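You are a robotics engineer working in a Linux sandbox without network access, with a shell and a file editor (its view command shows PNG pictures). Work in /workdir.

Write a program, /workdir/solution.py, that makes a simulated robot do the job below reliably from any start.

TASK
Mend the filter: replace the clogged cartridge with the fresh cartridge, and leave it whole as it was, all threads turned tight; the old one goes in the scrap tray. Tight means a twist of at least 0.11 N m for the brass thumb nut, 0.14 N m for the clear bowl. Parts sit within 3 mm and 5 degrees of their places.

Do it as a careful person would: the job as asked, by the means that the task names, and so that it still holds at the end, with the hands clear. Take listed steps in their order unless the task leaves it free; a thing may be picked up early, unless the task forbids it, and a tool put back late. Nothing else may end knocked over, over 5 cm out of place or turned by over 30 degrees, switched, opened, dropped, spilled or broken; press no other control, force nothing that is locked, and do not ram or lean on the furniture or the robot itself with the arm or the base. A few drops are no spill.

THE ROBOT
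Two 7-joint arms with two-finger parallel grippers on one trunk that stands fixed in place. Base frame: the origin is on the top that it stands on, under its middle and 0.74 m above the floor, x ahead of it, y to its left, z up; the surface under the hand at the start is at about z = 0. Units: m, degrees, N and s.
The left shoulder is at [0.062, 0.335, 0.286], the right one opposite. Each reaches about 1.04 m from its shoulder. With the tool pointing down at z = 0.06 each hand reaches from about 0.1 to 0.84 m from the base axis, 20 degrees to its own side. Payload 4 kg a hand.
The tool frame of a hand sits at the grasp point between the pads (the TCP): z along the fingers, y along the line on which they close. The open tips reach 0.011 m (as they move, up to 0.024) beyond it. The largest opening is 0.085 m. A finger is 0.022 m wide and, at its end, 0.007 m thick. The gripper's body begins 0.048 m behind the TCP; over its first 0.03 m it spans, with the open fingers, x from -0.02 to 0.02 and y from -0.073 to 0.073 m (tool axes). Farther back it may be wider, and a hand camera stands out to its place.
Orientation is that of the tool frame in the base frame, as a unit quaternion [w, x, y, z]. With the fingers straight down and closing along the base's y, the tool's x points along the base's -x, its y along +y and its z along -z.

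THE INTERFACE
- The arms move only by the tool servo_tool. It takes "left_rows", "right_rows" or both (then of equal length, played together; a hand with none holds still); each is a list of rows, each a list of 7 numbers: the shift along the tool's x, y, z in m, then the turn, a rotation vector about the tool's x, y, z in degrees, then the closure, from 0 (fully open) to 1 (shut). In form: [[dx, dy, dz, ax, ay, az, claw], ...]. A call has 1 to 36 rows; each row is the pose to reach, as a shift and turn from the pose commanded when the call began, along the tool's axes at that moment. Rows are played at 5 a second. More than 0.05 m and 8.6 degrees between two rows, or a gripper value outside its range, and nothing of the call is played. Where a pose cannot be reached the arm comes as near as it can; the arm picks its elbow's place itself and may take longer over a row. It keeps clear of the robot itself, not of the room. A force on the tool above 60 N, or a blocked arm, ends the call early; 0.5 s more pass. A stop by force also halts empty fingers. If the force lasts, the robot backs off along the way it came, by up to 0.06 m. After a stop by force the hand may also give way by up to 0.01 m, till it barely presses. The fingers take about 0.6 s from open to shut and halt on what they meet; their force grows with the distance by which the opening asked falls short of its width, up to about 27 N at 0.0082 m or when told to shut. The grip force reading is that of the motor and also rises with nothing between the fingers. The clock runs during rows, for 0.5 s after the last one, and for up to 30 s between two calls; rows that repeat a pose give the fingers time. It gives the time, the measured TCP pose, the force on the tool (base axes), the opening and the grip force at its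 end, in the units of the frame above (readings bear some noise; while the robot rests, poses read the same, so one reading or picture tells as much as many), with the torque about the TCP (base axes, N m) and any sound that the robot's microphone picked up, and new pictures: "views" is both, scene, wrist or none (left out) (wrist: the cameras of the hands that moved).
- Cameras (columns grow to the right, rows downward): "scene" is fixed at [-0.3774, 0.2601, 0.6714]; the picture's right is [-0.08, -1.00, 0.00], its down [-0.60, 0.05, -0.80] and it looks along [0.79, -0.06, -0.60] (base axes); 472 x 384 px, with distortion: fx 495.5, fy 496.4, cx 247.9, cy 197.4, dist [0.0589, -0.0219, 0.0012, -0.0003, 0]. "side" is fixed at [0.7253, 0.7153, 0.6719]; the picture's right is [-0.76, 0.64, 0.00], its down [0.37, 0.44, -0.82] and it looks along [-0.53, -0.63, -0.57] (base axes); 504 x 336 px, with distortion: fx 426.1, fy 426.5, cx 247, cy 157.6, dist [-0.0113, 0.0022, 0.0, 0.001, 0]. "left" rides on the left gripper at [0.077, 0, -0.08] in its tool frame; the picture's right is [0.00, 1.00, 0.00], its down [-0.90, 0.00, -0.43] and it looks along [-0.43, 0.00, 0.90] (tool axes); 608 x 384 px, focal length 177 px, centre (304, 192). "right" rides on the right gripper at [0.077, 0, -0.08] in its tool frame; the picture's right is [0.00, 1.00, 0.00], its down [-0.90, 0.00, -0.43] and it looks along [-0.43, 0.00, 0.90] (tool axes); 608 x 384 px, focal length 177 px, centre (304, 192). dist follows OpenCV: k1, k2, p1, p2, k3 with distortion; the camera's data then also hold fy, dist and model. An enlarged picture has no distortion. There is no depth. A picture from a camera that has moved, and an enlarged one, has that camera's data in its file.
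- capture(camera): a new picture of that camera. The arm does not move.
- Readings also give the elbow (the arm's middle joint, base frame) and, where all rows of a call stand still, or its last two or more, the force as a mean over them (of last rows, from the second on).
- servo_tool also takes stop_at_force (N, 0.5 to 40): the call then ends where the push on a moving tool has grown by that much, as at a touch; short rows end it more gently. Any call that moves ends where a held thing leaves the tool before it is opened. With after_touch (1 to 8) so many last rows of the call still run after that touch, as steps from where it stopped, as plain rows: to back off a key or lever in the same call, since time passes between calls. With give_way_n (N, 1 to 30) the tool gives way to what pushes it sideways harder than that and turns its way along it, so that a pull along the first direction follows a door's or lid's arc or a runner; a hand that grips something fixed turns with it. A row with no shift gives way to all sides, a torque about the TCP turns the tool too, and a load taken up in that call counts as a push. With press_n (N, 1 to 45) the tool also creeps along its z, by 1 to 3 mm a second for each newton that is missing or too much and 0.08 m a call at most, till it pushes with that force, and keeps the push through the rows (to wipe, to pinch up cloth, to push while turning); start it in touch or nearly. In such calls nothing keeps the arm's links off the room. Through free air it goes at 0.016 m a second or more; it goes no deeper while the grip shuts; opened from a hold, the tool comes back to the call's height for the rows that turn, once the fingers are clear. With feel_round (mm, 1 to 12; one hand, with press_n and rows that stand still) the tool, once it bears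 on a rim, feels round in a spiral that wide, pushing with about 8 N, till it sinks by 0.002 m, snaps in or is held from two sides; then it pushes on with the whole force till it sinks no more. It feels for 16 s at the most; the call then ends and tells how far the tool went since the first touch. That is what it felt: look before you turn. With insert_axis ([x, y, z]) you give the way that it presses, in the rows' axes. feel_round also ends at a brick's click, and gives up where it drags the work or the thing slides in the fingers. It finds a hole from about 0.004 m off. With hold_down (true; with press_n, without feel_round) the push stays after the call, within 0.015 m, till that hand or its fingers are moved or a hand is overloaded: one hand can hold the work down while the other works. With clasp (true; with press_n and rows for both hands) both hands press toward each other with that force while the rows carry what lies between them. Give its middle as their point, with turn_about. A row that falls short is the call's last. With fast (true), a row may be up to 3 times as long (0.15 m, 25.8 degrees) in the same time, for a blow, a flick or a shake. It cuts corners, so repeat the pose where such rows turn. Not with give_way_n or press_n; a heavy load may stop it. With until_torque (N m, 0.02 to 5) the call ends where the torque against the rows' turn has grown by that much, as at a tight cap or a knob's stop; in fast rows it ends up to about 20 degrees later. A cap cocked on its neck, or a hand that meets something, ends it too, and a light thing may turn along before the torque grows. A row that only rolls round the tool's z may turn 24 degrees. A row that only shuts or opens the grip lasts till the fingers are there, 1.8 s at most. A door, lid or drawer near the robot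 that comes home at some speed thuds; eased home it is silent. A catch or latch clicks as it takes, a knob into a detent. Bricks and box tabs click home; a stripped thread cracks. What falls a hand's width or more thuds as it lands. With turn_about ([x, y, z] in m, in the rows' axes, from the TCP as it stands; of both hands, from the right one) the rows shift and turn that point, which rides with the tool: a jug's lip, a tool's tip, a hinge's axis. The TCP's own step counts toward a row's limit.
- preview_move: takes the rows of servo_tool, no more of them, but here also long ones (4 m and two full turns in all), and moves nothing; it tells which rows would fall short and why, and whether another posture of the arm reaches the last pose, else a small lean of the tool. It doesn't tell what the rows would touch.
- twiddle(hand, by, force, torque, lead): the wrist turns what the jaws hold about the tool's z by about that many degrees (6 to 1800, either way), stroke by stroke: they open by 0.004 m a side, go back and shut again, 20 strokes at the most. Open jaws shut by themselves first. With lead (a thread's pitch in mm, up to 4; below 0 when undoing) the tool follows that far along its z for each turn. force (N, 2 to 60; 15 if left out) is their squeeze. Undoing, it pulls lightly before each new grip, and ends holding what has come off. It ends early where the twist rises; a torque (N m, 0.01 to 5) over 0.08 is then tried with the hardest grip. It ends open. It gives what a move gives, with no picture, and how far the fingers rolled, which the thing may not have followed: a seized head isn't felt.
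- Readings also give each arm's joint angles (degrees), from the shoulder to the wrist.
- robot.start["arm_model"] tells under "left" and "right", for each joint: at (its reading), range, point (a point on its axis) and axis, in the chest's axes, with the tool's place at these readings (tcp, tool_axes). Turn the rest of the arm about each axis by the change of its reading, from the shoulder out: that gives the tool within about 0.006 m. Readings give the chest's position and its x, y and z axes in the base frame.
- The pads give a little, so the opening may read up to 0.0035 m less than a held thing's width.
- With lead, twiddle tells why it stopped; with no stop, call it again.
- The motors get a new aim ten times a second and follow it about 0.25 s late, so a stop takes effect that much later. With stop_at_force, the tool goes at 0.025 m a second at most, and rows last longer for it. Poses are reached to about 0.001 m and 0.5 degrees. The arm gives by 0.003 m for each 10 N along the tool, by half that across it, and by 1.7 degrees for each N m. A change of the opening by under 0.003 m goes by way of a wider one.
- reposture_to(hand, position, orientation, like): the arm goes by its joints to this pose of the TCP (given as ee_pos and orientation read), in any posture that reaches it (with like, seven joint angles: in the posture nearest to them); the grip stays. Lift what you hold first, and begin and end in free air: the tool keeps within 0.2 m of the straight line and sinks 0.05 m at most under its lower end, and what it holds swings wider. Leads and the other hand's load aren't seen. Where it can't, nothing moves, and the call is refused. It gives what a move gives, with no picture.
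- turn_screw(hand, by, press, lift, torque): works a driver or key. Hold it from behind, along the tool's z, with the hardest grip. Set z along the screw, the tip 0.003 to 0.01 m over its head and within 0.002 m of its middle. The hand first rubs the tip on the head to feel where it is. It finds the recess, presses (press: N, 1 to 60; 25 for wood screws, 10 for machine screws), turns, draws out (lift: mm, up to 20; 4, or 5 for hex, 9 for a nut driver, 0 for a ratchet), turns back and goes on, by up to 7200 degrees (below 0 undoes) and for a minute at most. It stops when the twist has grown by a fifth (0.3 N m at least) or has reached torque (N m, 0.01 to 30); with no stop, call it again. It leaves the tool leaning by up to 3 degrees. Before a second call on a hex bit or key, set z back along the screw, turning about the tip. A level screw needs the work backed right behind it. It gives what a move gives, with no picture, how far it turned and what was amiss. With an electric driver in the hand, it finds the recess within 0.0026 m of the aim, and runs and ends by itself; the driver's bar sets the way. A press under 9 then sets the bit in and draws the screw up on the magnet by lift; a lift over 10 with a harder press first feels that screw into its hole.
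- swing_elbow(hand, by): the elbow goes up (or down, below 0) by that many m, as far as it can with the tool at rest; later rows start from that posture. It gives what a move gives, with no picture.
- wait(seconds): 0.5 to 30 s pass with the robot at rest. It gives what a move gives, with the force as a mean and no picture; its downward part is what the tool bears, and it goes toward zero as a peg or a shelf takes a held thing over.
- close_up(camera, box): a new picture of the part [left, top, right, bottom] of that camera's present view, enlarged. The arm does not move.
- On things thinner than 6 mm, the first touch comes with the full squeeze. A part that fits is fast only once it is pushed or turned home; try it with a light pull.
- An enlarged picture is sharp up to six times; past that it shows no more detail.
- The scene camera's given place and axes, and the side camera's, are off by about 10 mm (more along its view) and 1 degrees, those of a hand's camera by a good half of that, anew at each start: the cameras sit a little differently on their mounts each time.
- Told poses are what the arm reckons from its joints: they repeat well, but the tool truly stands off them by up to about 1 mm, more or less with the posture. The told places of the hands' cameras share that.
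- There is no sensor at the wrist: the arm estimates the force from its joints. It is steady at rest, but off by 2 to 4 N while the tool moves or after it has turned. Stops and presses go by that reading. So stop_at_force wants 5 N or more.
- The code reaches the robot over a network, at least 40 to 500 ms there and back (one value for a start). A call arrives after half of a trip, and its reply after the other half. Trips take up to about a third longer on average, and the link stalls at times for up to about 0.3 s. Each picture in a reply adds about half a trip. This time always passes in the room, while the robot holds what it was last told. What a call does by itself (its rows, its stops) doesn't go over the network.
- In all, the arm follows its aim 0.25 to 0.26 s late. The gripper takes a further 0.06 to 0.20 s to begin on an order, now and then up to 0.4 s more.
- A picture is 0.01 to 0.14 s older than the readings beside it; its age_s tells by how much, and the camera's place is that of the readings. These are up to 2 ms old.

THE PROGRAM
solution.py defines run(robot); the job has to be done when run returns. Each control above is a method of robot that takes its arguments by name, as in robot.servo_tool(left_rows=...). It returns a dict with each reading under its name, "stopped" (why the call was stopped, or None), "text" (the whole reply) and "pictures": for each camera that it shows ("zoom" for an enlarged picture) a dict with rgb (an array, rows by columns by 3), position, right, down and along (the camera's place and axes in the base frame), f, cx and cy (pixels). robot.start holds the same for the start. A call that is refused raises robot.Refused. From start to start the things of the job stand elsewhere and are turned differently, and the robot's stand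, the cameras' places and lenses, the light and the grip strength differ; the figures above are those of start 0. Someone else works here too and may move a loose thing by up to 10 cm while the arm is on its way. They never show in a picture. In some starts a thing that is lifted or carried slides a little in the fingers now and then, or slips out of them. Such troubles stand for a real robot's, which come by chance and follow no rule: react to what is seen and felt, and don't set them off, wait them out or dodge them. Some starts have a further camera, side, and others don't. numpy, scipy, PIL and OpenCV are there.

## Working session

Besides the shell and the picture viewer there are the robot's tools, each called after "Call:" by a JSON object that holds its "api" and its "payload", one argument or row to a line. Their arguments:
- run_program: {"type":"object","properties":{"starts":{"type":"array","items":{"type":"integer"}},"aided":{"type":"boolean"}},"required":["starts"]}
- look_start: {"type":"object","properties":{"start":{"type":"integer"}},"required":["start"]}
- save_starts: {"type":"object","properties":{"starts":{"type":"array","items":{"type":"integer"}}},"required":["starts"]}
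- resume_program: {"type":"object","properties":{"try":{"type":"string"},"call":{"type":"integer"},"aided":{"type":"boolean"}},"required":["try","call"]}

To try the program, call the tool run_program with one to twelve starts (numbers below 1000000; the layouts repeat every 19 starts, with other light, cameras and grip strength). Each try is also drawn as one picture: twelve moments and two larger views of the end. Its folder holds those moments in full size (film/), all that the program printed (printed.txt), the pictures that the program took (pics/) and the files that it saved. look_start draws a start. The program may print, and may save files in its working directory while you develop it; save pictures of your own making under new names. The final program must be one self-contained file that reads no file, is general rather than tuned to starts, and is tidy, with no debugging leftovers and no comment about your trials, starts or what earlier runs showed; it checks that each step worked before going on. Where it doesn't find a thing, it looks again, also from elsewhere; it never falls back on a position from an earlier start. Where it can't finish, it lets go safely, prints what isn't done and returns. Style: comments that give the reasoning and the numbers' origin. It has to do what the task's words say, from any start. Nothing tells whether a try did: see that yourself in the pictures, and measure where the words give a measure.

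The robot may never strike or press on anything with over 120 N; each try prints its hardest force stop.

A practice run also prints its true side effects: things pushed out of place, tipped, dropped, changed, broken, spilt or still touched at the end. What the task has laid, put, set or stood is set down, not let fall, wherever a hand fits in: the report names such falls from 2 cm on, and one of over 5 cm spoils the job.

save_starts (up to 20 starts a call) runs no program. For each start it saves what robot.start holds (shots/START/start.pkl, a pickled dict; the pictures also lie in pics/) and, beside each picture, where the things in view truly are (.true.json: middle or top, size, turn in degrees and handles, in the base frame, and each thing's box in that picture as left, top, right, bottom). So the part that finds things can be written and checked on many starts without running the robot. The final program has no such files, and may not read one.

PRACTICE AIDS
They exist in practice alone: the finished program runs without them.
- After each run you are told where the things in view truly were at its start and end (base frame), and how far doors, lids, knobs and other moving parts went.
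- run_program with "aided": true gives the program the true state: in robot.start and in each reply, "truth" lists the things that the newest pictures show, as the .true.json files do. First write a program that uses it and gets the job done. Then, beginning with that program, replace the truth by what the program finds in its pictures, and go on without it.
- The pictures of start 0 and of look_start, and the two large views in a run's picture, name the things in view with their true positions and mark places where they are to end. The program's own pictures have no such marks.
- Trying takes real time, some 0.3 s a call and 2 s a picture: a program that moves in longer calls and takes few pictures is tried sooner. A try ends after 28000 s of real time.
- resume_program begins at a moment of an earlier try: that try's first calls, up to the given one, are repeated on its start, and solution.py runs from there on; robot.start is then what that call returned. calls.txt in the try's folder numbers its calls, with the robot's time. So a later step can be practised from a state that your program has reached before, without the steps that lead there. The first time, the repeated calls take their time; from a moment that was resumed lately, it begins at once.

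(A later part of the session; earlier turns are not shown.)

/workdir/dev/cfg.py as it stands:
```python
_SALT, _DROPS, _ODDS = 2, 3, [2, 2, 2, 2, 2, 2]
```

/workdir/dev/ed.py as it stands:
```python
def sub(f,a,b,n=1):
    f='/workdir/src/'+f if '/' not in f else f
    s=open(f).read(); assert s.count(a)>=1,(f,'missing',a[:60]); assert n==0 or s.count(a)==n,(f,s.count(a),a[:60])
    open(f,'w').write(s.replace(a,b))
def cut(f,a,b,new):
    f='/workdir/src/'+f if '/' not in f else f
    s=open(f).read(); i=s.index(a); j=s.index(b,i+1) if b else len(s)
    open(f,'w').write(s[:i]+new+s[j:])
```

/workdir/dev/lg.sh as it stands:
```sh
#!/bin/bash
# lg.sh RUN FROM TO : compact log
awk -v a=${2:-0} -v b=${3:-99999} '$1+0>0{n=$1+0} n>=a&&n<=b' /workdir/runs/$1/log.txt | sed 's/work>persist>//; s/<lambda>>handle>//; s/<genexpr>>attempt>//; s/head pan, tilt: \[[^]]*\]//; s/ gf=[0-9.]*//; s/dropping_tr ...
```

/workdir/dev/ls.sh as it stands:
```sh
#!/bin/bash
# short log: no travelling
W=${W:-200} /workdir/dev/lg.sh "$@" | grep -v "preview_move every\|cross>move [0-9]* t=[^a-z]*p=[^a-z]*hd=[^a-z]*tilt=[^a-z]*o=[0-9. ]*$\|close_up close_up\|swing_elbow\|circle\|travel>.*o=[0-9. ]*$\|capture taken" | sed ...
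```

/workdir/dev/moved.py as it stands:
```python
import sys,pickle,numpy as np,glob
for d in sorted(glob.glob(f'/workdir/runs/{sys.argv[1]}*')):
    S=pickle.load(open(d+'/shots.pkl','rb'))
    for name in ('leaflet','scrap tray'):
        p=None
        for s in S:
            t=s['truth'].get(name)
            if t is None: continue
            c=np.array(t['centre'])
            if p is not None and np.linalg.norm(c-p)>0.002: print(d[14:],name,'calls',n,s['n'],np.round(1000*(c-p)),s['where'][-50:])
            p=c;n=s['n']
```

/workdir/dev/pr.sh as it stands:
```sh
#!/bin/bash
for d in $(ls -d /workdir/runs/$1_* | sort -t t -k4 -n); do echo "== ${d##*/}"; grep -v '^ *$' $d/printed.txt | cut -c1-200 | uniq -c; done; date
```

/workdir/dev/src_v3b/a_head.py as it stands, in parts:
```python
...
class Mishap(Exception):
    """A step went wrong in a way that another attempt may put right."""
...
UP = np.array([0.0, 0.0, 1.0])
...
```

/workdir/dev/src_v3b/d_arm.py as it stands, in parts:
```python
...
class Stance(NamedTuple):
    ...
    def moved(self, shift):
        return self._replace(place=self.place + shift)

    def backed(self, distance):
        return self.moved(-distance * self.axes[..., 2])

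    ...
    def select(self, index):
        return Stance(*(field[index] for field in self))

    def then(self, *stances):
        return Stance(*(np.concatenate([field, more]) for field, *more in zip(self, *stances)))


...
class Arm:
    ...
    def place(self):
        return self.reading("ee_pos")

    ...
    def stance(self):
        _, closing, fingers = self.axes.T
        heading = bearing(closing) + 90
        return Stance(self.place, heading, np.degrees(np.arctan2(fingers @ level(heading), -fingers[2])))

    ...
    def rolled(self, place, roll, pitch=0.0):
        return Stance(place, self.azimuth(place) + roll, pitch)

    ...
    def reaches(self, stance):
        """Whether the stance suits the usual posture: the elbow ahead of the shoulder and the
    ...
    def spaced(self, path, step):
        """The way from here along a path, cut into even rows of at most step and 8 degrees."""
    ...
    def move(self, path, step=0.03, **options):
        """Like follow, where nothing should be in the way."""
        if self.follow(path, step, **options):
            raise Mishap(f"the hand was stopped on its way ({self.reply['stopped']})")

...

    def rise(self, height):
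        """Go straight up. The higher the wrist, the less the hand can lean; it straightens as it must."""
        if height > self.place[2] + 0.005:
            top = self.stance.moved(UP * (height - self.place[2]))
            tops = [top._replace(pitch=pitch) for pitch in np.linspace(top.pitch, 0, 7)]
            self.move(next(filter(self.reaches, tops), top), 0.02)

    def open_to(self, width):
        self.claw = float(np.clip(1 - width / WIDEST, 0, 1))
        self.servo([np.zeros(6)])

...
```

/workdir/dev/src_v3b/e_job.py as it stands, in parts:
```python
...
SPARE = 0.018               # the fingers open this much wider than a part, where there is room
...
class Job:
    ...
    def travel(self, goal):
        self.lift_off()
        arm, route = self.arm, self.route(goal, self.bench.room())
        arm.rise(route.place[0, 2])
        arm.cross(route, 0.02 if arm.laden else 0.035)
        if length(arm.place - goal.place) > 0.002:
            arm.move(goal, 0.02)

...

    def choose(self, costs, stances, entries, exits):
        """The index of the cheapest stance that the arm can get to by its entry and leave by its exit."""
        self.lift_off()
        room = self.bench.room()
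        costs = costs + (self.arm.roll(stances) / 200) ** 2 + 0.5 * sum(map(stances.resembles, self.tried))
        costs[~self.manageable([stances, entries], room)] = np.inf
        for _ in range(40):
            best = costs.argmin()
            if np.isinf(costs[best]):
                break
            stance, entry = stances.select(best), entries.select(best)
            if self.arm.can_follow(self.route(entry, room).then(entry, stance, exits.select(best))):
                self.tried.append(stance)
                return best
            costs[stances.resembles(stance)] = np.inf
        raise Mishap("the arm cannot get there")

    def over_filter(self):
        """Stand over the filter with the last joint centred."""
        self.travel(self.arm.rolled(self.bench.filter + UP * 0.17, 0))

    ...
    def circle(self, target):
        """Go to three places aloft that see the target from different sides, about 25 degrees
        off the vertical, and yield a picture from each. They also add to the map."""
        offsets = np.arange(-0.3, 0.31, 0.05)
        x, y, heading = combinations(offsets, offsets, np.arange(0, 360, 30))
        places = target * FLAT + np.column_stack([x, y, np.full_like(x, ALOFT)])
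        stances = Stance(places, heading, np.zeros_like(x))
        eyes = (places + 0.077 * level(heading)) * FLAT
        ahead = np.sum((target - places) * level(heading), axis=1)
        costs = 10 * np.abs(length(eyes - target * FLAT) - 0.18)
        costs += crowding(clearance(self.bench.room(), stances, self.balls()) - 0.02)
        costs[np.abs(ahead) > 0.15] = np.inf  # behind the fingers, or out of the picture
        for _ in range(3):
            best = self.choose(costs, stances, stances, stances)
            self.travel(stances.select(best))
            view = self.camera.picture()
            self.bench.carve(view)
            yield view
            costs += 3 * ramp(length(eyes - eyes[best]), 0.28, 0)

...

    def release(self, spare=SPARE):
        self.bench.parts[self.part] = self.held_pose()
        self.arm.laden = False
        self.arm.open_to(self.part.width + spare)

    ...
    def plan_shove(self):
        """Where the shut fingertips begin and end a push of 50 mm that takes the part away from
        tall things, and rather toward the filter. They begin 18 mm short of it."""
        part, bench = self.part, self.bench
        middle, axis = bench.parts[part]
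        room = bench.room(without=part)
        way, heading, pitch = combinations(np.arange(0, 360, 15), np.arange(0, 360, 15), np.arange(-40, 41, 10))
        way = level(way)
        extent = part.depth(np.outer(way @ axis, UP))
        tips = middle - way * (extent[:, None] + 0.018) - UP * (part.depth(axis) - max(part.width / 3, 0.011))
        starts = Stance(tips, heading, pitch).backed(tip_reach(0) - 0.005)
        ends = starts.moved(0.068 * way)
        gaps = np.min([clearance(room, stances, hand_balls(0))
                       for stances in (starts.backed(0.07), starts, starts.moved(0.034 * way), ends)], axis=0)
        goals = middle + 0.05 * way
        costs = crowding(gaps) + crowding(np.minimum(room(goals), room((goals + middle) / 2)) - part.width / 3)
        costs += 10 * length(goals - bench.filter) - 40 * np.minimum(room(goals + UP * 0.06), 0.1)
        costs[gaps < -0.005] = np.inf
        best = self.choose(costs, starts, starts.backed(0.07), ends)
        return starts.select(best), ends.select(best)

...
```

```bash
cd /workdir; cat > /tmp/e1.py <<'EOF'
import sys; sys.path.insert(0,'/workdir/dev')
from ed import *
A='d_arm.py'; J='e_job.py'
cut(A,'    def rise(self, height):','    def open_to(self','''    def rise(self, height):
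        """Go straight up. High up or next to the trunk the hand cannot lean as far; it straightens
        as much as it must."""
        if height > self.place[2] + 0.005:
            top = self.stance.moved(UP * (height - self.place[2]))
            tops = [top._replace(pitch=pitch) for pitch in np.linspace(top.pitch, 0, int(abs(top.pitch) / 5))]
            ways = (self.spaced(stance, 0.02) for stance in tops if self.reaches(stance))
            self.move(next(filter(self.can_follow, ways), top), 0.02)

''')
sub(J,'''    def choose(self, costs, stances, entries, exits):
        """The index of the cheapest stance that the arm can get to by its entry and leave by its exit."""''',
'''    def choose(self, costs, stances, entries, *exits):
        """The index of the cheapest stance that the arm can get to by its entry and leave by its exits."""''')
sub(J,'''.then(entry, stance, exits.select(best))):''','''.then(entry, stance, *(way.select(best) for way in exits))):''')
sub(J,'''        raise Mishap("the arm cannot get there")

    def over_filter(self):
        """Stand over the filter with the last joint centred."""
        self.travel(self.arm.rolled(self.bench.filter + UP * 0.17, 0))''','''        self.over_filter(0.22)  # more ways are open from there; that high, any load clears the filter
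        raise Mishap("the arm cannot get there")

    def over_filter(self, height=0.17):
        """Stand over the filter with the last joint centred."""
        self.travel(self.arm.rolled(self.bench.filter + UP * height, 0))''')
sub(J,'self.choose(costs, stances, stances, stances)','self.choose(costs, stances, stances)')
sub(J,'self.choose(costs, starts, starts.backed(0.07), ends)','self.choose(costs, starts, starts.backed(0.07), ends, ends.backed(0.07))')
sub(J,'''    def release(self, spare=SPARE):''','''    def release(self):''')
sub(J,'''self.arm.open_to(self.part.width + spare)''','''self.arm.open_to(self.part.width + SPARE)''')
EOF
python3 /tmp/e1.py; grep -n "release(" src/e_job.py; dev/build.sh dev/spy.py dev/stress.py dev/cfg.py
```

```text
92:            self.release()
328:    def release(self):
441:        self.release()
444:    def lower_and_release(self):
560:        self.release()
650:        self.release()
1580 solution.py
```

Call:
{"api": "run_program", "payload": {
  "starts": [40,59,60,61,62,63,64,65,66,67,68,69],
  "aided": true
}}

```text
start 40: the program ran to its end; ended at 851 s after 479 calls; force stops 0; side effects: none; picture: runs/022_start40/film.png
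truly, at the start (base frame, m): fresh cartridge middle [0.212, 0.01, 0.026], turned -160.0 degrees; brass thumb nut middle [0.205, 0.11, 0.106], turned -90.0 degrees; clear bowl middle [0.205, 0.11, 0.087], turned -90.0 degrees; clogged cartridge middle [0.205, 0.11, 0.072], turned -90.0 degrees; scrap tray top [0.215, 0.36, 0.004], turned -90.0 degrees; leaflet middle [0.471, 0.089, 0.133], turned -77.0 degrees; scrap tray middle [0.215, 0.36, 0.02], turned -90.0 degrees
truly, at the end (base frame, m): fresh cartridge middle [0.205, 0.11, 0.072], turned -143.0 degrees; brass thumb nut middle [0.205, 0.11, 0.106], turned 51.0 degrees; clear bowl middle [0.205, 0.11, 0.087], turned 122.0 degrees; clogged cartridge middle [0.217, 0.339, 0.03], turned -124.0 degrees; scrap tray top [0.215, 0.36, 0.004], turned -90.0 degrees; leaflet middle [0.471, 0.089, 0.133], turned -77.0 degrees; scrap tray middle [0.215, 0.36, 0.02], turned -90.0 degrees

start 59: the program ran to its end; ended at 1172 s after 580 calls; force stops 0; side effects: none; picture: runs/022_start59/film.png
truly, at the start (base frame, m): fresh cartridge middle [0.212, 0.01, 0.026], turned -160.0 degrees; brass thumb nut middle [0.205, 0.11, 0.106], turned -90.0 degrees; clear bowl middle [0.205, 0.11, 0.087], turned -90.0 degrees; clogged cartridge middle [0.205, 0.11, 0.072], turned -90.0 degrees; scrap tray top [0.215, 0.36, 0.004], turned -90.0 degrees; leaflet middle [0.471, 0.089, 0.133], turned -77.0 degrees; scrap tray middle [0.215, 0.36, 0.02], turned -90.0 degrees
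truly, at the end (base frame, m): fresh cartridge middle [0.204, 0.11, 0.072], turned 176.0 degrees; brass thumb nut middle [0.205, 0.11, 0.106], turned 47.0 degrees; clear bowl middle [0.205, 0.11, 0.087], turned 12.0 degrees; clogged cartridge middle [0.214, 0.361, 0.03], turned -105.0 degrees; scrap tray top [0.215, 0.36, 0.004], turned -90.0 degrees; leaflet middle [0.471, 0.089, 0.133], turned -77.0 degrees; scrap tray middle [0.215, 0.36, 0.02], turned -90.0 degrees

start 60: the program ran to its end; ended at 1406 s after 866 calls; force stops 0; side effects: filter nut on the floor; picture: runs/022_start60/film.png
truly, at the start (base frame, m): fresh cartridge middle [0.075, 0.112, 0.026], turned 133.0 degrees; brass thumb nut middle [0.223, 0.074, 0.106], turned -135.0 degrees; clear bowl middle [0.223, 0.074, 0.087], turned -135.0 degrees; clogged cartridge middle [0.223, 0.074, 0.072], turned -135.0 degrees; scrap tray top [0.407, 0.244, 0.004], turned -135.0 degrees; leaflet middle [0.419, -0.083, 0.133], turned -117.0 degrees; scrap tray middle [0.407, 0.244, 0.02], turned -135.0 degrees
truly, at the end (base frame, m): fresh cartridge middle [0.222, 0.075, 0.072], turned 113.0 degrees; brass thumb nut middle [-0.311, 0.547, -0.732], turned -33.0 degrees; clear bowl middle [0.164, 0.199, 0.041], turned 154.0 degrees; clogged cartridge middle [0.408, 0.245, 0.03], turned 3.0 degrees; scrap tray top [0.407, 0.244, 0.004], turned -135.0 degrees; leaflet middle [0.419, -0.083, 0.133], turned -117.0 degrees

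start 61: the program ran to its end; ended at 1451 s after 1327 calls; force stops 0; side effects: scrap tray was pushed out of place; picture: runs/022_start61/film.png
truly, at the start (base frame, m): fresh cartridge middle [0.025, -0.111, 0.026], turned 156.0 degrees; brass thumb nut middle [0.223, 0.074, 0.106], turned -135.0 degrees; clear bowl middle [0.223, 0.074, 0.087], turned -135.0 degrees; clogged cartridge middle [0.223, 0.074, 0.072], turned -135.0 degrees; scrap tray top [0.407, 0.244, 0.004], turned -135.0 degrees; leaflet middle [0.451, -0.108, 0.133], turned -132.0 degrees; scrap tray middle [0.407, 0.244, 0.02], turned -135.0 degrees
truly, at the end (base frame, m): fresh cartridge middle [-0.056, -0.071, 0.026], turned 137.0 degrees; brass thumb nut middle [0.255, 0.2, 0.008], turned 156.0 degrees; clear bowl middle [0.135, 0.17, 0.041], turned -167.0 degrees; clogged cartridge middle [0.445, 0.286, 0.03], turned -150.0 degrees; scrap tray top [0.446, 0.276, 0.004], turned -136.0 degrees; leaflet middle [0.451, -0.108, 0.133], turned -132.0 degrees; scrap tray middle [0.446, 0.276, 0.02], turned -136.0 degrees

start 62: the program ran to its end; ended at 919 s after 620 calls; force stops 0; side effects: filter nut on the floor; picture: runs/022_start62/film.png
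truly, at the start (base frame, m): fresh cartridge middle [0.209, 0.018, 0.026], turned 164.0 degrees; brass thumb nut middle [0.305, 0.11, 0.106], turned -90.0 degrees; clear bowl middle [0.305, 0.11, 0.087], turned -90.0 degrees; clogged cartridge middle [0.305, 0.11, 0.072], turned -90.0 degrees; scrap tray top [0.315, 0.36, 0.004], turned -90.0 degrees; leaflet middle [0.556, 0.244, 0.133], turned -98.0 degrees; scrap tray middle [0.315, 0.36, 0.02], turned -90.0 degrees
truly, at the end (base frame, m): fresh cartridge middle [0.209, 0.018, 0.026], turned 164.0 degrees; brass thumb nut middle [0.477, 1.126, -0.727], turned 95.0 degrees; clear bowl middle [0.165, 0.141, 0.041], turned -115.0 degrees; clogged cartridge middle [0.305, 0.11, 0.072], turned -90.0 degrees; scrap tray top [0.315, 0.36, 0.004], turned -90.0 degrees; scrap tray middle [0.315, 0.36, 0.02], turned -90.0 degrees; leaflet middle [0.556, 0.244, 0.133], turned -98.0 degrees

start 63: the program ran to its end; ended at 963 s after 508 calls; force stops 0; side effects: none; picture: runs/022_start63/film.png
truly, at the start (base frame, m): fresh cartridge middle [0.203, -0.184, 0.026], turned -60.0 degrees; brass thumb nut middle [0.205, 0.11, 0.106], turned -90.0 degrees; clear bowl middle [0.205, 0.11, 0.087], turned -90.0 degrees; clogged cartridge middle [0.205, 0.11, 0.072], turned -90.0 degrees; scrap tray top [0.215, 0.36, 0.004], turned -90.0 degrees; leaflet middle [0.467, 0.041, 0.133], turned -75.0 degrees; scrap tray middle [0.215, 0.36, 0.02], turned -90.0 degrees
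truly, at the end (base frame, m): fresh cartridge middle [0.206, 0.11, 0.072], turned -79.0 degrees; brass thumb nut middle [0.205, 0.11, 0.106], turned -32.0 degrees; clear bowl middle [0.205, 0.11, 0.087], turned 135.0 degrees; clogged cartridge middle [0.214, 0.344, 0.03], turned -94.0 degrees; scrap tray top [0.215, 0.36, 0.004], turned -90.0 degrees; leaflet middle [0.467, 0.041, 0.133], turned -75.0 degrees; scrap tray middle [0.215, 0.36, 0.02], turned -90.0 degrees

start 64: the program ran to its end; ended at 1201 s after 879 calls; force stops 0; side effects: filter nut on the floor; picture: runs/022_start64/film.png
truly, at the start (base frame, m): fresh cartridge middle [0.037, 0.081, 0.026], turned 135.0 degrees; brass thumb nut middle [0.223, 0.074, 0.106], turned -135.0 degrees; clear bowl middle [0.223, 0.074, 0.087], turned -135.0 degrees; clogged cartridge middle [0.223, 0.074, 0.072], turned -135.0 degrees; scrap tray top [0.407, 0.244, 0.004], turned -135.0 degrees; leaflet middle [0.418, -0.106, 0.133], turned -137.0 degrees; scrap tray middle [0.407, 0.244, 0.02], turned -135.0 degrees
truly, at the end (base frame, m): fresh cartridge middle [0.223, 0.075, 0.072], turned 63.0 degrees; brass thumb nut middle [2.412, 2.232, -0.727], turned -142.0 degrees; clear bowl middle [0.052, 0.139, 0.041], turned 139.0 degrees; clogged cartridge middle [0.411, 0.244, 0.03], turned -69.0 degrees; scrap tray top [0.407, 0.244, 0.004], turned -135.0 degrees; leaflet middle [0.418, -0.106, 0.133], turned -137.0 degrees

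start 65: the program ran to its end; ended at 891 s after 425 calls; force stops 0; side effects: none; picture: runs/022_start65/film.png
truly, at the start (base frame, m): fresh cartridge middle [0.172, 0.0, 0.026], turned 101.0 degrees; brass thumb nut middle [0.305, 0.11, 0.106], turned -90.0 degrees; clear bowl middle [0.305, 0.11, 0.087], turned -90.0 degrees; clogged cartridge middle [0.305, 0.11, 0.072], turned -90.0 degrees; scrap tray top [0.315, 0.36, 0.004], turned -90.0 degrees; leaflet middle [0.552, 0.039, 0.133], turned -96.0 degrees; scrap tray middle [0.315, 0.36, 0.02], turned -90.0 degrees
truly, at the end (base frame, m): fresh cartridge middle [0.306, 0.11, 0.072], turned 92.0 degrees; brass thumb nut middle [0.305, 0.11, 0.106], turned 74.0 degrees; clear bowl middle [0.305, 0.11, 0.087], turned 108.0 degrees; clogged cartridge middle [0.323, 0.364, 0.03], turned -115.0 degrees; scrap tray top [0.315, 0.36, 0.004], turned -90.0 degrees; leaflet middle [0.552, 0.039, 0.133], turned -96.0 degrees; scrap tray middle [0.315, 0.36, 0.02], turned -90.0 degrees

start 66: the program ran to its end; ended at 1154 s after 849 calls; force stops 0; side effects: filter old was dropped, not set down; picture: runs/022_start66/film.png
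truly, at the start (base frame, m): fresh cartridge middle [0.308, -0.252, 0.026], turned -67.0 degrees; brass thumb nut middle [0.205, -0.09, 0.106], turned -90.0 degrees; clear bowl middle [0.205, -0.09, 0.087], turned -90.0 degrees; clogged cartridge middle [0.205, -0.09, 0.072], turned -90.0 degrees; scrap tray top [0.215, 0.16, 0.004], turned -90.0 degrees; leaflet middle [0.495, -0.002, 0.133], turned -91.0 degrees
truly, at the end (base frame, m): fresh cartridge middle [0.308, -0.252, 0.026], turned -67.0 degrees; brass thumb nut middle [0.15, 0.019, 0.008], turned 34.0 degrees; clear bowl middle [0.091, -0.175, 0.041], turned -104.0 degrees; clogged cartridge middle [0.022, 0.303, 0.017], turned -138.0 degrees; scrap tray top [0.215, 0.16, 0.004], turned -90.0 degrees; leaflet middle [0.495, -0.002, 0.133], turned -91.0 degrees; scrap tray middle [0.215, 0.16, 0.02], turned -90.0 degrees

start 67: the program ran to its end; ended at 1949 s after 1362 calls; force stops 0; side effects: none; picture: runs/022_start67/film.png
truly, at the start (base frame, m): fresh cartridge middle [0.379, 0.105, 0.026], turned 180.0 degrees; brass thumb nut middle [0.305, 0.11, 0.106], turned -90.0 degrees; clear bowl middle [0.305, 0.11, 0.087], turned -90.0 degrees; clogged cartridge middle [0.305, 0.11, 0.072], turned -90.0 degrees; scrap tray top [0.315, 0.36, 0.004], turned -90.0 degrees; leaflet middle [0.566, 0.023, 0.133], turned -83.0 degrees; scrap tray middle [0.315, 0.36, 0.02], turned -90.0 degrees
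truly, at the end (base frame, m): fresh cartridge middle [0.306, 0.11, 0.072], turned 80.0 degrees; brass thumb nut middle [0.305, 0.11, 0.106], turned 138.0 degrees; clear bowl middle [0.305, 0.11, 0.093], turned -163.0 degrees; clogged cartridge middle [0.321, 0.367, 0.03], turned 32.0 degrees; scrap tray top [0.315, 0.36, 0.004], turned -90.0 degrees; leaflet middle [0.566, 0.023, 0.133], turned -83.0 degrees; scrap tray middle [0.315, 0.36, 0.02], turned -90.0 degrees

start 68: the program ran to its end; ended at 1191 s after 732 calls; force stops 0; side effects: filter old on the floor; filter old was dropped, not set down; picture: runs/022_start68/film.png
truly, at the start (base frame, m): fresh cartridge middle [0.042, -0.136, 0.026], turned -179.0 degrees; brass thumb nut middle [0.223, 0.074, 0.106], turned -135.0 degrees; clear bowl middle [0.223, 0.074, 0.087], turned -135.0 degrees; clogged cartridge middle [0.223, 0.074, 0.072], turned -135.0 degrees; scrap tray top [0.407, 0.244, 0.004], turned -135.0 degrees; leaflet middle [0.401, -0.093, 0.133], turned -126.0 degrees; scrap tray middle [0.407, 0.244, 0.02], turned -135.0 degrees
truly, at the end (base frame, m): fresh cartridge middle [0.042, -0.136, 0.026], turned -179.0 degrees; brass thumb nut middle [0.269, 0.185, 0.008], turned -14.0 degrees; clear bowl middle [0.145, 0.179, 0.041], turned 106.0 degrees; clogged cartridge middle [-0.289, 0.639, -0.723], turned 103.0 degrees; scrap tray top [0.408, 0.245, 0.004], turned -136.0 degrees; leaflet middle [0.401, -0.093, 0.133], turned -126.0 degrees; scrap tray middle [0.408, 0.245, 0.02], turned -136.0 degrees

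start 69: the program ran to its end; ended at 1318 s after 736 calls; force stops 0; side effects: none; picture: runs/022_start69/film.png
truly, at the start (base frame, m): fresh cartridge middle [0.215, 0.195, 0.026], turned -156.0 degrees; brass thumb nut middle [0.223, 0.074, 0.106], turned -135.0 degrees; clear bowl middle [0.223, 0.074, 0.087], turned -135.0 degrees; clogged cartridge middle [0.223, 0.074, 0.072], turned -135.0 degrees; scrap tray top [0.407, 0.244, 0.004], turned -135.0 degrees; leaflet middle [0.426, -0.1, 0.133], turned -121.0 degrees; scrap tray middle [0.407, 0.244, 0.02], turned -135.0 degrees
truly, at the end (base frame, m): fresh cartridge middle [0.222, 0.073, 0.072], turned 35.0 degrees; brass thumb nut middle [0.223, 0.074, 0.106], turned 68.0 degrees; clear bowl middle [0.223, 0.074, 0.087], turned -49.0 degrees; clogged cartridge middle [0.412, 0.245, 0.03], turned -2.0 degrees; scrap tray top [0.412, 0.25, 0.004], turned -139.0 degrees; leaflet middle [0.426, -0.1, 0.133], turned -121.0 degrees; scrap tray middle [0.412, 0.25, 0.02], turned -139.0 degrees
```

```bash
cd /workdir; dev/pr.sh 022; python3 dev/moved.py 022; grep -c "leant\|blocked" runs/022_*/log.txt
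```

```text
== 022_start40
      1 STRESS steps [1, 4, 5]
      1 take off the clear bowl: it did not come to rest on the table
      1 STRESS drop brass thumb nut step 1 at [0.152 0.135 0.094]
      1 take off the brass thumb nut: it slipped out of the fingers
      1 STRESS drop brass thumb nut step 4 at [0.133 0.141 0.083]
      1 screw the brass thumb nut tight: it slipped out of the fingers
      1 STRESS drop clear bowl step 5 at [0.187 0.067 0.174]
      1 screw the clear bowl tight: it slipped out of the fingers
      1 The filter is mended: fresh cartridge in, nut and bowl tight, old cartridge in the tray.
== 022_start59
      1 STRESS steps [1, 2, 3]
      1 STRESS drop brass thumb nut step 1 at [0.147 0.137 0.093]
      1 take off the brass thumb nut: it slipped out of the fingers
      1 STRESS drop clogged cartridge step 2 at [0.207 0.133 0.147]
      1 put the clogged cartridge in the scrap tray: it slipped out of the fingers
      1 STRESS drop fresh cartridge step 3 at [0.211 0.063 0.126]
      1 put the fresh cartridge on the filter: it slipped out of the fingers
      1 The filter is mended: fresh cartridge in, nut and bowl tight, old cartridge in the tray.
== 022_start60
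      1 STRESS steps [0, 2, 4]
      1 STRESS drop clear bowl step 0 at [0.222 0.074 0.11 ]
      1 take off the clear bowl: it slipped out of the fingers
      1 take off the clear bowl: the arm fell short of its aim
      1 STRESS drop clogged cartridge step 2 at [0.383 0.226 0.094]
      1 put the clogged cartridge in the scrap tray: it slipped out of the fingers
      1 STRESS drop brass thumb nut step 4 at [0.205 0.055 0.129]
      1 screw the brass thumb nut tight: it slipped out of the fingers
      1 Stopped: the brass thumb nut is nowhere to be seen. Not done: screw the brass thumb nut tight; screw the clear bowl tight.
== 022_start61
      1 STRESS steps [1, 4, 5]
      1 STRESS drop brass thumb nut step 1 at [0.237 0.127 0.112]
      1 take off the brass thumb nut: it slipped out of the fingers
      1 put the fresh cartridge on the filter: it is no longer where it was
      9 put the fresh cartridge on the filter: the arm cannot get there
      1 Stopped: could not put the fresh cartridge on the filter. Not done: put the fresh cartridge on the filter; screw the brass thumb nut tight; screw the clear bowl tight.
== 022_start62
      1 STRESS steps [1, 2, 3]
      1 STRESS drop brass thumb nut step 1 at [0.318 0.012 0.086]
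      1 take off the brass thumb nut: it slipped out of the fingers
      1 Stopped: the brass thumb nut is nowhere to be seen. Not done: take off the brass thumb nut; put the clogged cartridge in the scrap tray; put the fresh cartridge on the filter; screw the brass thumb nu
== 022_start63
      1 STRESS steps [1, 4, 5]
      1 STRESS drop brass thumb nut step 1 at [0.202 0.111 0.131]
      1 take off the brass thumb nut: it slipped out of the fingers
      1 STRESS drop brass thumb nut step 4 at [0.09  0.156 0.03 ]
      1 screw the brass thumb nut tight: it slipped out of the fingers
      1 STRESS drop clear bowl step 5 at [ 0.149 -0.04   0.096]
      1 screw the clear bowl tight: it slipped out of the fingers
      1 The filter is mended: fresh cartridge in, nut and bowl tight, old cartridge in the tray.
== 022_start64
      1 STRESS steps [0, 3, 4]
      1 STRESS drop clear bowl step 0 at [0.152 0.157 0.105]
      1 take off the clear bowl: it slipped out of the fingers
      1 STRESS drop fresh cartridge step 3 at [0.037 0.081 0.086]
      1 put the fresh cartridge on the filter: it slipped out of the fingers
      1 STRESS drop brass thumb nut step 4 at [0.224 0.079 0.14 ]
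      1 screw the brass thumb nut tight: it slipped out of the fingers
      1 Stopped: the brass thumb nut is nowhere to be seen. Not done: screw the brass thumb nut tight; screw the clear bowl tight.
== 022_start65
      1 STRESS steps [0, 1, 4]
      1 STRESS drop clear bowl step 0 at [0.232 0.123 0.109]
      1 take off the clear bowl: it slipped out of the fingers
      1 STRESS drop brass thumb nut step 1 at [ 0.301 -0.035  0.074]
      1 take off the brass thumb nut: it slipped out of the fingers
      1 STRESS drop brass thumb nut step 4 at [ 0.307 -0.013  0.083]
      1 screw the brass thumb nut tight: it slipped out of the fingers
      1 The filter is mended: fresh cartridge in, nut and bowl tight, old cartridge in the tray.
== 022_start66
      1 STRESS steps [1, 2, 5]
      1 STRESS drop brass thumb nut step 1 at [ 0.205 -0.09   0.13 ]
      2 take off the brass thumb nut: it slipped out of the fingers
      1 STRESS drop clogged cartridge step 2 at [ 0.206 -0.09   0.146]
      1 put the clogged cartridge in the scrap tray: it slipped out of the fingers
      1 Stopped: the clogged cartridge is nowhere to be seen. Not done: put the clogged cartridge in the scrap tray; put the fresh cartridge on the filter; screw the brass thumb nut tight; screw the clear bow
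== 022_start67
      1 STRESS steps [0, 2, 5]
      1 STRESS drop clear bowl step 0 at [0.306 0.11  0.127]
      1 take off the clear bowl: it slipped out of the fingers
      1 STRESS drop clogged cartridge step 2 at [0.306 0.11  0.112]
      1 put the clogged cartridge in the scrap tray: it slipped out of the fingers
      1 STRESS drop clear bowl step 5 at [0.296 0.111 0.174]
      1 screw the clear bowl tight: it slipped out of the fingers
      5 screw the clear bowl tight: the hand was stopped on its way (stopped in row 4 (right hand): the force on the tool changed by as much as was asked; the commanded pose now lies on the row's line, as far
      1 screw the clear bowl tight: the hand was stopped on its way (stopped in row 5 (right hand): the force on the tool changed by as much as was asked; the commanded pose now lies on the row's line, as far
      1 screw the clear bowl tight: the hand was stopped on its way (stopped in row 4 (right hand): the force on the tool changed by as much as was asked; the commanded pose now lies on the row's line, as far
      2 screw the clear bowl tight: the hand was stopped on its way (stopped in row 5 (right hand): the force on the tool changed by as much as was asked; the commanded pose now lies on the row's line, as far
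      1 Stopped: could not screw the clear bowl tight. Not done: screw the clear bowl tight.
== 022_start68
      1 STRESS steps [0, 2, 4]
      1 STRESS drop clear bowl step 0 at [0.211 0.09  0.169]
      1 take off the clear bowl: it slipped out of the fingers
      1 STRESS drop clogged cartridge step 2 at [0.233 0.086 0.147]
      1 put the clogged cartridge in the scrap tray: it slipped out of the fingers
      1 Stopped: the clogged cartridge is nowhere to be seen. Not done: put the clogged cartridge in the scrap tray; put the fresh cartridge on the filter; screw the brass thumb nut tight; screw the clear bow
== 022_start69
      1 STRESS steps [2, 3, 4]
      1 STRESS drop clogged cartridge step 2 at [0.368 0.211 0.091]
      1 put the clogged cartridge in the scrap tray: it slipped out of the fingers
      1 STRESS drop fresh cartridge step 3 at [0.223 0.081 0.154]
      1 put the fresh cartridge on the filter: it slipped out of the fingers
      1 put the fresh cartridge on the filter: the fingers met something on their way to it
      1 STRESS drop brass thumb nut step 4 at [ 0.16  -0.011  0.083]
      3 screw the brass thumb nut tight: it slipped out of the fingers
      1 The filter is mended: fresh cartridge in, nut and bowl tight, old cartridge in the tray.
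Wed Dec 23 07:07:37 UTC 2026
022_start61 scrap tray calls 67 119 [38. 31.  0.] ersist>attempt><lambda>>handle>find>circle>picture
022_start69 scrap tray calls 197 209 [5. 6. 0.] ersist>attempt><lambda>>handle>find>circle>picture
runs/022_start40/log.txt:0
runs/022_start59/log.txt:0
runs/022_start60/log.txt:0
runs/022_start61/log.txt:0
runs/022_start62/log.txt:0
runs/022_start63/log.txt:0
runs/022_start64/log.txt:0
runs/022_start65/log.txt:0
runs/022_start66/log.txt:0
runs/022_start67/log.txt:0
runs/022_start68/log.txt:0
runs/022_start69/log.txt:0
```

```bash
cd /workdir; W=230 dev/ls.sh 022_start61 60 122 | grep -v FIT | tail -42
```

```text
69 attempt>unscrew>open_to 1 p=[0.223 0.0734 0.1695] hd=68 tilt=0.3 o=0.0444 
70 attempt>unscrew>spin 13 p=[0.2232 0.0734 0.1694] hd=-67 tilt=0.4 o=0.0444 
71 attempt>unscrew>creep>move 10 f10 p=[0.2226 0.0742 0.1237] hd=-67 tilt=0.2 o=0.0444 
72 attempt>unscrew>grip>open_to 1 p=[0.2224 0.0743 0.124] hd=-67 tilt=0.2 o=0.0256 
73 attempt>unscrew>spin 25 p=[0.2225 0.074 0.1249] hd=-157 tilt=0.2 o=0.0256 
74 attempt>unscrew>regrip>release>open_to 1 p=[0.2233 0.0738 0.1249] hd=-157 tilt=0.0 o=0.0435 
75 attempt>unscrew>regrip>spin 25 p=[0.223 0.0741 0.1249] hd=-67 tilt=0.4 o=0.0435 
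76 attempt>unscrew>regrip>grip>open_to 1 p=[0.2224 0.0743 0.1247] hd=-67 tilt=0.3 o=0.0256 
77 attempt>unscrew>spin 25 p=[0.2223 0.0742 0.1257] hd=-157 tilt=0.1 o=0.0256 
78 attempt>unscrew>regrip>release>open_to 1 p=[0.2234 0.0738 0.1254] hd=-157 tilt=0.1 o=0.0435 
79 attempt>unscrew>regrip>spin 25 p=[0.2234 0.0742 0.1256] hd=-67 tilt=0.0 o=0.0435 
80 attempt>unscrew>regrip>grip>open_to 1 p=[0.2227 0.0739 0.1256] hd=-67 tilt=0.3 o=0.0256 
81 attempt>unscrew>spin 25 p=[0.2219 0.074 0.1265] hd=-157 tilt=0.1 o=0.0252 
82 attempt>unscrew>regrip>release>open_to 1 p=[0.2219 0.0741 0.1265] hd=-156 tilt=0.1 o=0.0444 
83 attempt>unscrew>regrip>spin 25 p=[0.2236 0.0744 0.1266] hd=-68 tilt=0.1 o=0.0444 
84 attempt>unscrew>regrip>grip>open_to 1 p=[0.2226 0.0739 0.1268] hd=-68 tilt=0.2 o=0.0252 
85 attempt>unscrew>spin 25 p=[0.2219 0.0742 0.1274] hd=-157 tilt=0.1 o=0.0252 
86 attempt>unscrew>regrip>release>open_to 1 p=[0.2231 0.0738 0.1274] hd=-157 tilt=0.0 o=0.0444 
87 attempt>unscrew>regrip>spin 25 p=[0.2232 0.0738 0.1272] hd=-67 tilt=0.2 o=0.0444 
88 attempt>unscrew>regrip>grip>open_to 1 p=[0.2228 0.0735 0.1272] hd=-67 tilt=0.3 o=0.0252 
89 attempt>unscrew>spin 25 p=[0.2216 0.074 0.1283] hd=-157 tilt=0.1 o=0.0252 
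90 attempt>unscrew>regrip>release>open_to 1 p=[0.2216 0.074 0.1283] hd=-157 tilt=0.2 o=0.0444 
91 attempt>unscrew>regrip>spin 25 p=[0.223 0.074 0.1281] hd=-68 tilt=0.2 o=0.0444 
92 attempt>unscrew>regrip>grip>open_to 1 p=[0.2226 0.0741 0.128] hd=-67 tilt=0.2 o=0.0252 
93 attempt>unscrew>spin 25 p=[0.2221 0.0741 0.1289] hd=-157 tilt=0.3 o=0.0252 
94 attempt>unscrew>regrip>release>open_to 1 p=[0.2221 0.0741 0.1289] hd=-157 tilt=0.3 o=0.0444 
95 attempt>unscrew>regrip>spin 25 p=[0.2223 0.0743 0.1285] hd=-67 tilt=0.2 o=0.0444 
96 attempt>unscrew>regrip>grip>open_to 1 p=[0.2225 0.0744 0.1285] hd=-67 tilt=0.2 o=0.0252 
97 attempt>unscrew>spin 25 p=[0.2226 0.0742 0.1294] hd=-157 tilt=0.0 o=0.0252 
98 attempt>unscrew>regrip>release>open_to 1 p=[0.223 0.0743 0.1293] hd=-157 tilt=0.1 o=0.0444 
99 attempt>unscrew>regrip>spin 25 p=[0.223 0.0742 0.129] hd=-67 tilt=0.3 o=0.0444 
100 attempt>unscrew>regrip>grip>open_to 1 p=[0.2227 0.0742 0.1295] hd=-67 tilt=0.0 o=0.0252 
101 attempt>unscrew>spin 25 p=[0.2222 0.0742 0.1304] hd=-157 tilt=0.2 o=0.0252 
102 attempt>unscrew>regrip>release>open_to 1 p=[0.2233 0.074 0.1304] hd=-157 tilt=0.2 o=0.0444 
103 attempt>unscrew>regrip>spin 25 p=[0.2234 0.0743 0.1302] hd=-67 tilt=0.3 o=0.0444 
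104 attempt>unscrew>regrip>grip>open_to 1 p=[0.2228 0.0741 0.1302] hd=-67 tilt=0.2 o=0.0252 
105 attempt>unscrew>spin 25 p=[0.2226 0.0741 0.1309] hd=-157 tilt=0.1 o=0.0252 
106 attempt>unscrew>comes_off>nudge 1 p=[0.2239 0.0738 0.136] hd=-157 tilt=0.2 o=0.0252 
## STRESS drop nut step 1 at [0.237 0.127 0.112]
112 attempt>put_aside>dropping_travel 4 p=[0.2524 0.1847 0.1462] hd=135 tilt=0.3 o=0.0295 heard: thud
## take off the nut: it slipped out of the fingers
114 attempt>find>open_to 1 p=[0.2519 0.1847 0.147] hd=135 tilt=0.1 o=0.0853 
```

```bash
cd /workdir; n=$(grep -B30 -m1 "was stopped on its" runs/022_start67/log.txt | grep '^[0-9]' | tail -1 | cut -d' ' -f1); echo $n; grep -A3 "STRESS drop clear bowl step 5" runs/022_start67/log.txt | cut -c1-250; W=230 dev/ls.sh 022_start67 $((n-12)) $((n+3)) | tail -30
```

```text
488
## STRESS drop clear bowl step 5 at [0.296 0.111 0.174]
387 work>persist>attempt><lambda>>handle>screw_on>lower_onto_filter>dropping_travel 4  t=732.0 p=[0.3048, 0.1096, 0.2117] hd=62 tilt=0.2 F=[0.3, 0.0, 1.0] o=0.0566 gf=0.1 q=[53, 32, -13, 83, 7, 66, -5] el=[0.2, -0.16, 0.65] 
388 work>persist>attempt><lambda>>handle>screw_on>lower_onto_filter>dropping_travel>open_to 1  t=733.2 p=[0.3051, 0.1097, 0.2114] hd=62 tilt=0.2 F=[0.3, -0.1, 0.9] o=0.0 gf=22.3 q=[53, 32, -13, 83, 7, 66, -5] el=[0.2, -0.16, 0.65] 
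## screw the clear bowl tight: it slipped out of the fingers
 FIT locate clear bowl 0.11 at [0.3238 0.3781 0.0457] ax [ 0. -0. 1.] moved [-3.1 4.3 1.2] ERR [ 43.8 268.1 -74.3] tilt 43
 FIT locate clear bowl 0.13 at [0.3229 0.3822 0.0428] ax [-0.07 0.1 0.99] moved [-4. 8.4 -1.7] ERR [ 42.9 272.2 -77.2] tilt 43
 FIT locate clear bowl 0.12 at [0.3179 0.3534 0.038 ] ax [-0.01 -0.02 -1. ] moved [-0.9 -4.2 -6.5] ERR [ 37.9 243.4 -82. ] tilt 43
 FIT locate clear bowl 0.12 at [0.3178 0.3531 0.0383] ax [-0.01 -0.04 -1. ] moved [-1. -4.5 -6.2] ERR [ 37.8 243.1 -81.7] tilt 43
 FIT locate clear bowl 0.15 at [0.3321 0.3893 0.0321] ax [ 0.41 0.91 -0.01] moved [-2.9 -0.7 1.6] ERR [ 52.1 279.3 -87.9] tilt 43
 FIT locate clear bowl 0.15 at [0.3338 0.3886 0.0319] ax [ 0.49 0.87 -0.01] moved [-1.2 -1.4 1.4] ERR [ 53.8 278.6 -88.1] tilt 43
 FIT locate clear bowl 0.19 at [0.3165 0.3922 0.028 ] ax [-0.39 0.92 -0.01] moved [ 5.8 2.2 -2.5] ERR [ 36.5 282.2 -92. ] tilt 43
 FIT locate clear bowl 0.20 at [0.316 0.3925 0.0276] ax [-0.39 0.92 -0.04] moved [ 5.3 2.5 -2.9] ERR [ 36. 282.5 -92.4] tilt 43
 FIT locate clear bowl 0.14 at [0.311 0.3291 0.0314] ax [-0.22 -0.98 0. ] moved [ 8.4 -4.2 0.9] ERR [ 31. 219.1 -88.6] tilt 43
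 FIT locate clear bowl 0.12 at [0.3077 0.3307 0.0328] ax [-0.31 -0.95 0.03] moved [ 5.1 -2.6 2.3] ERR [ 27.7 220.7 -87.2] tilt 43
 FIT locate clear bowl 0.14 at [0.3148 0.3272 0.0322] ax [-0.1 -0.99 -0.01] moved [-4. -6.1 1.7] ERR [ 34.8 217.2 -87.8] tilt 43
 FIT locate clear bowl 0.14 at [0.3146 0.3272 0.0319] ax [-0.11 -0.99 -0.02] moved [-4.2 -6.1 1.4] ERR [ 34.6 217.2 -88.1] tilt 43
488 attempt>find>feel_for_bowl>creep>move 12 f10 p=[0.3041 0.1128 0.1669] hd=61 tilt=0.5 o=0.085 row 4: TOUCH
## screw the clear bowl tight: the hand was stopped on its way (row 4: the force on the tool changed by as much as was asked; the commanded pose now lies on the row's line as far along as the tool got)
489 attempt>find>open_to 1 p=[0.3041 0.1128 0.167] hd=61 tilt=0.4 o=0.085 
```

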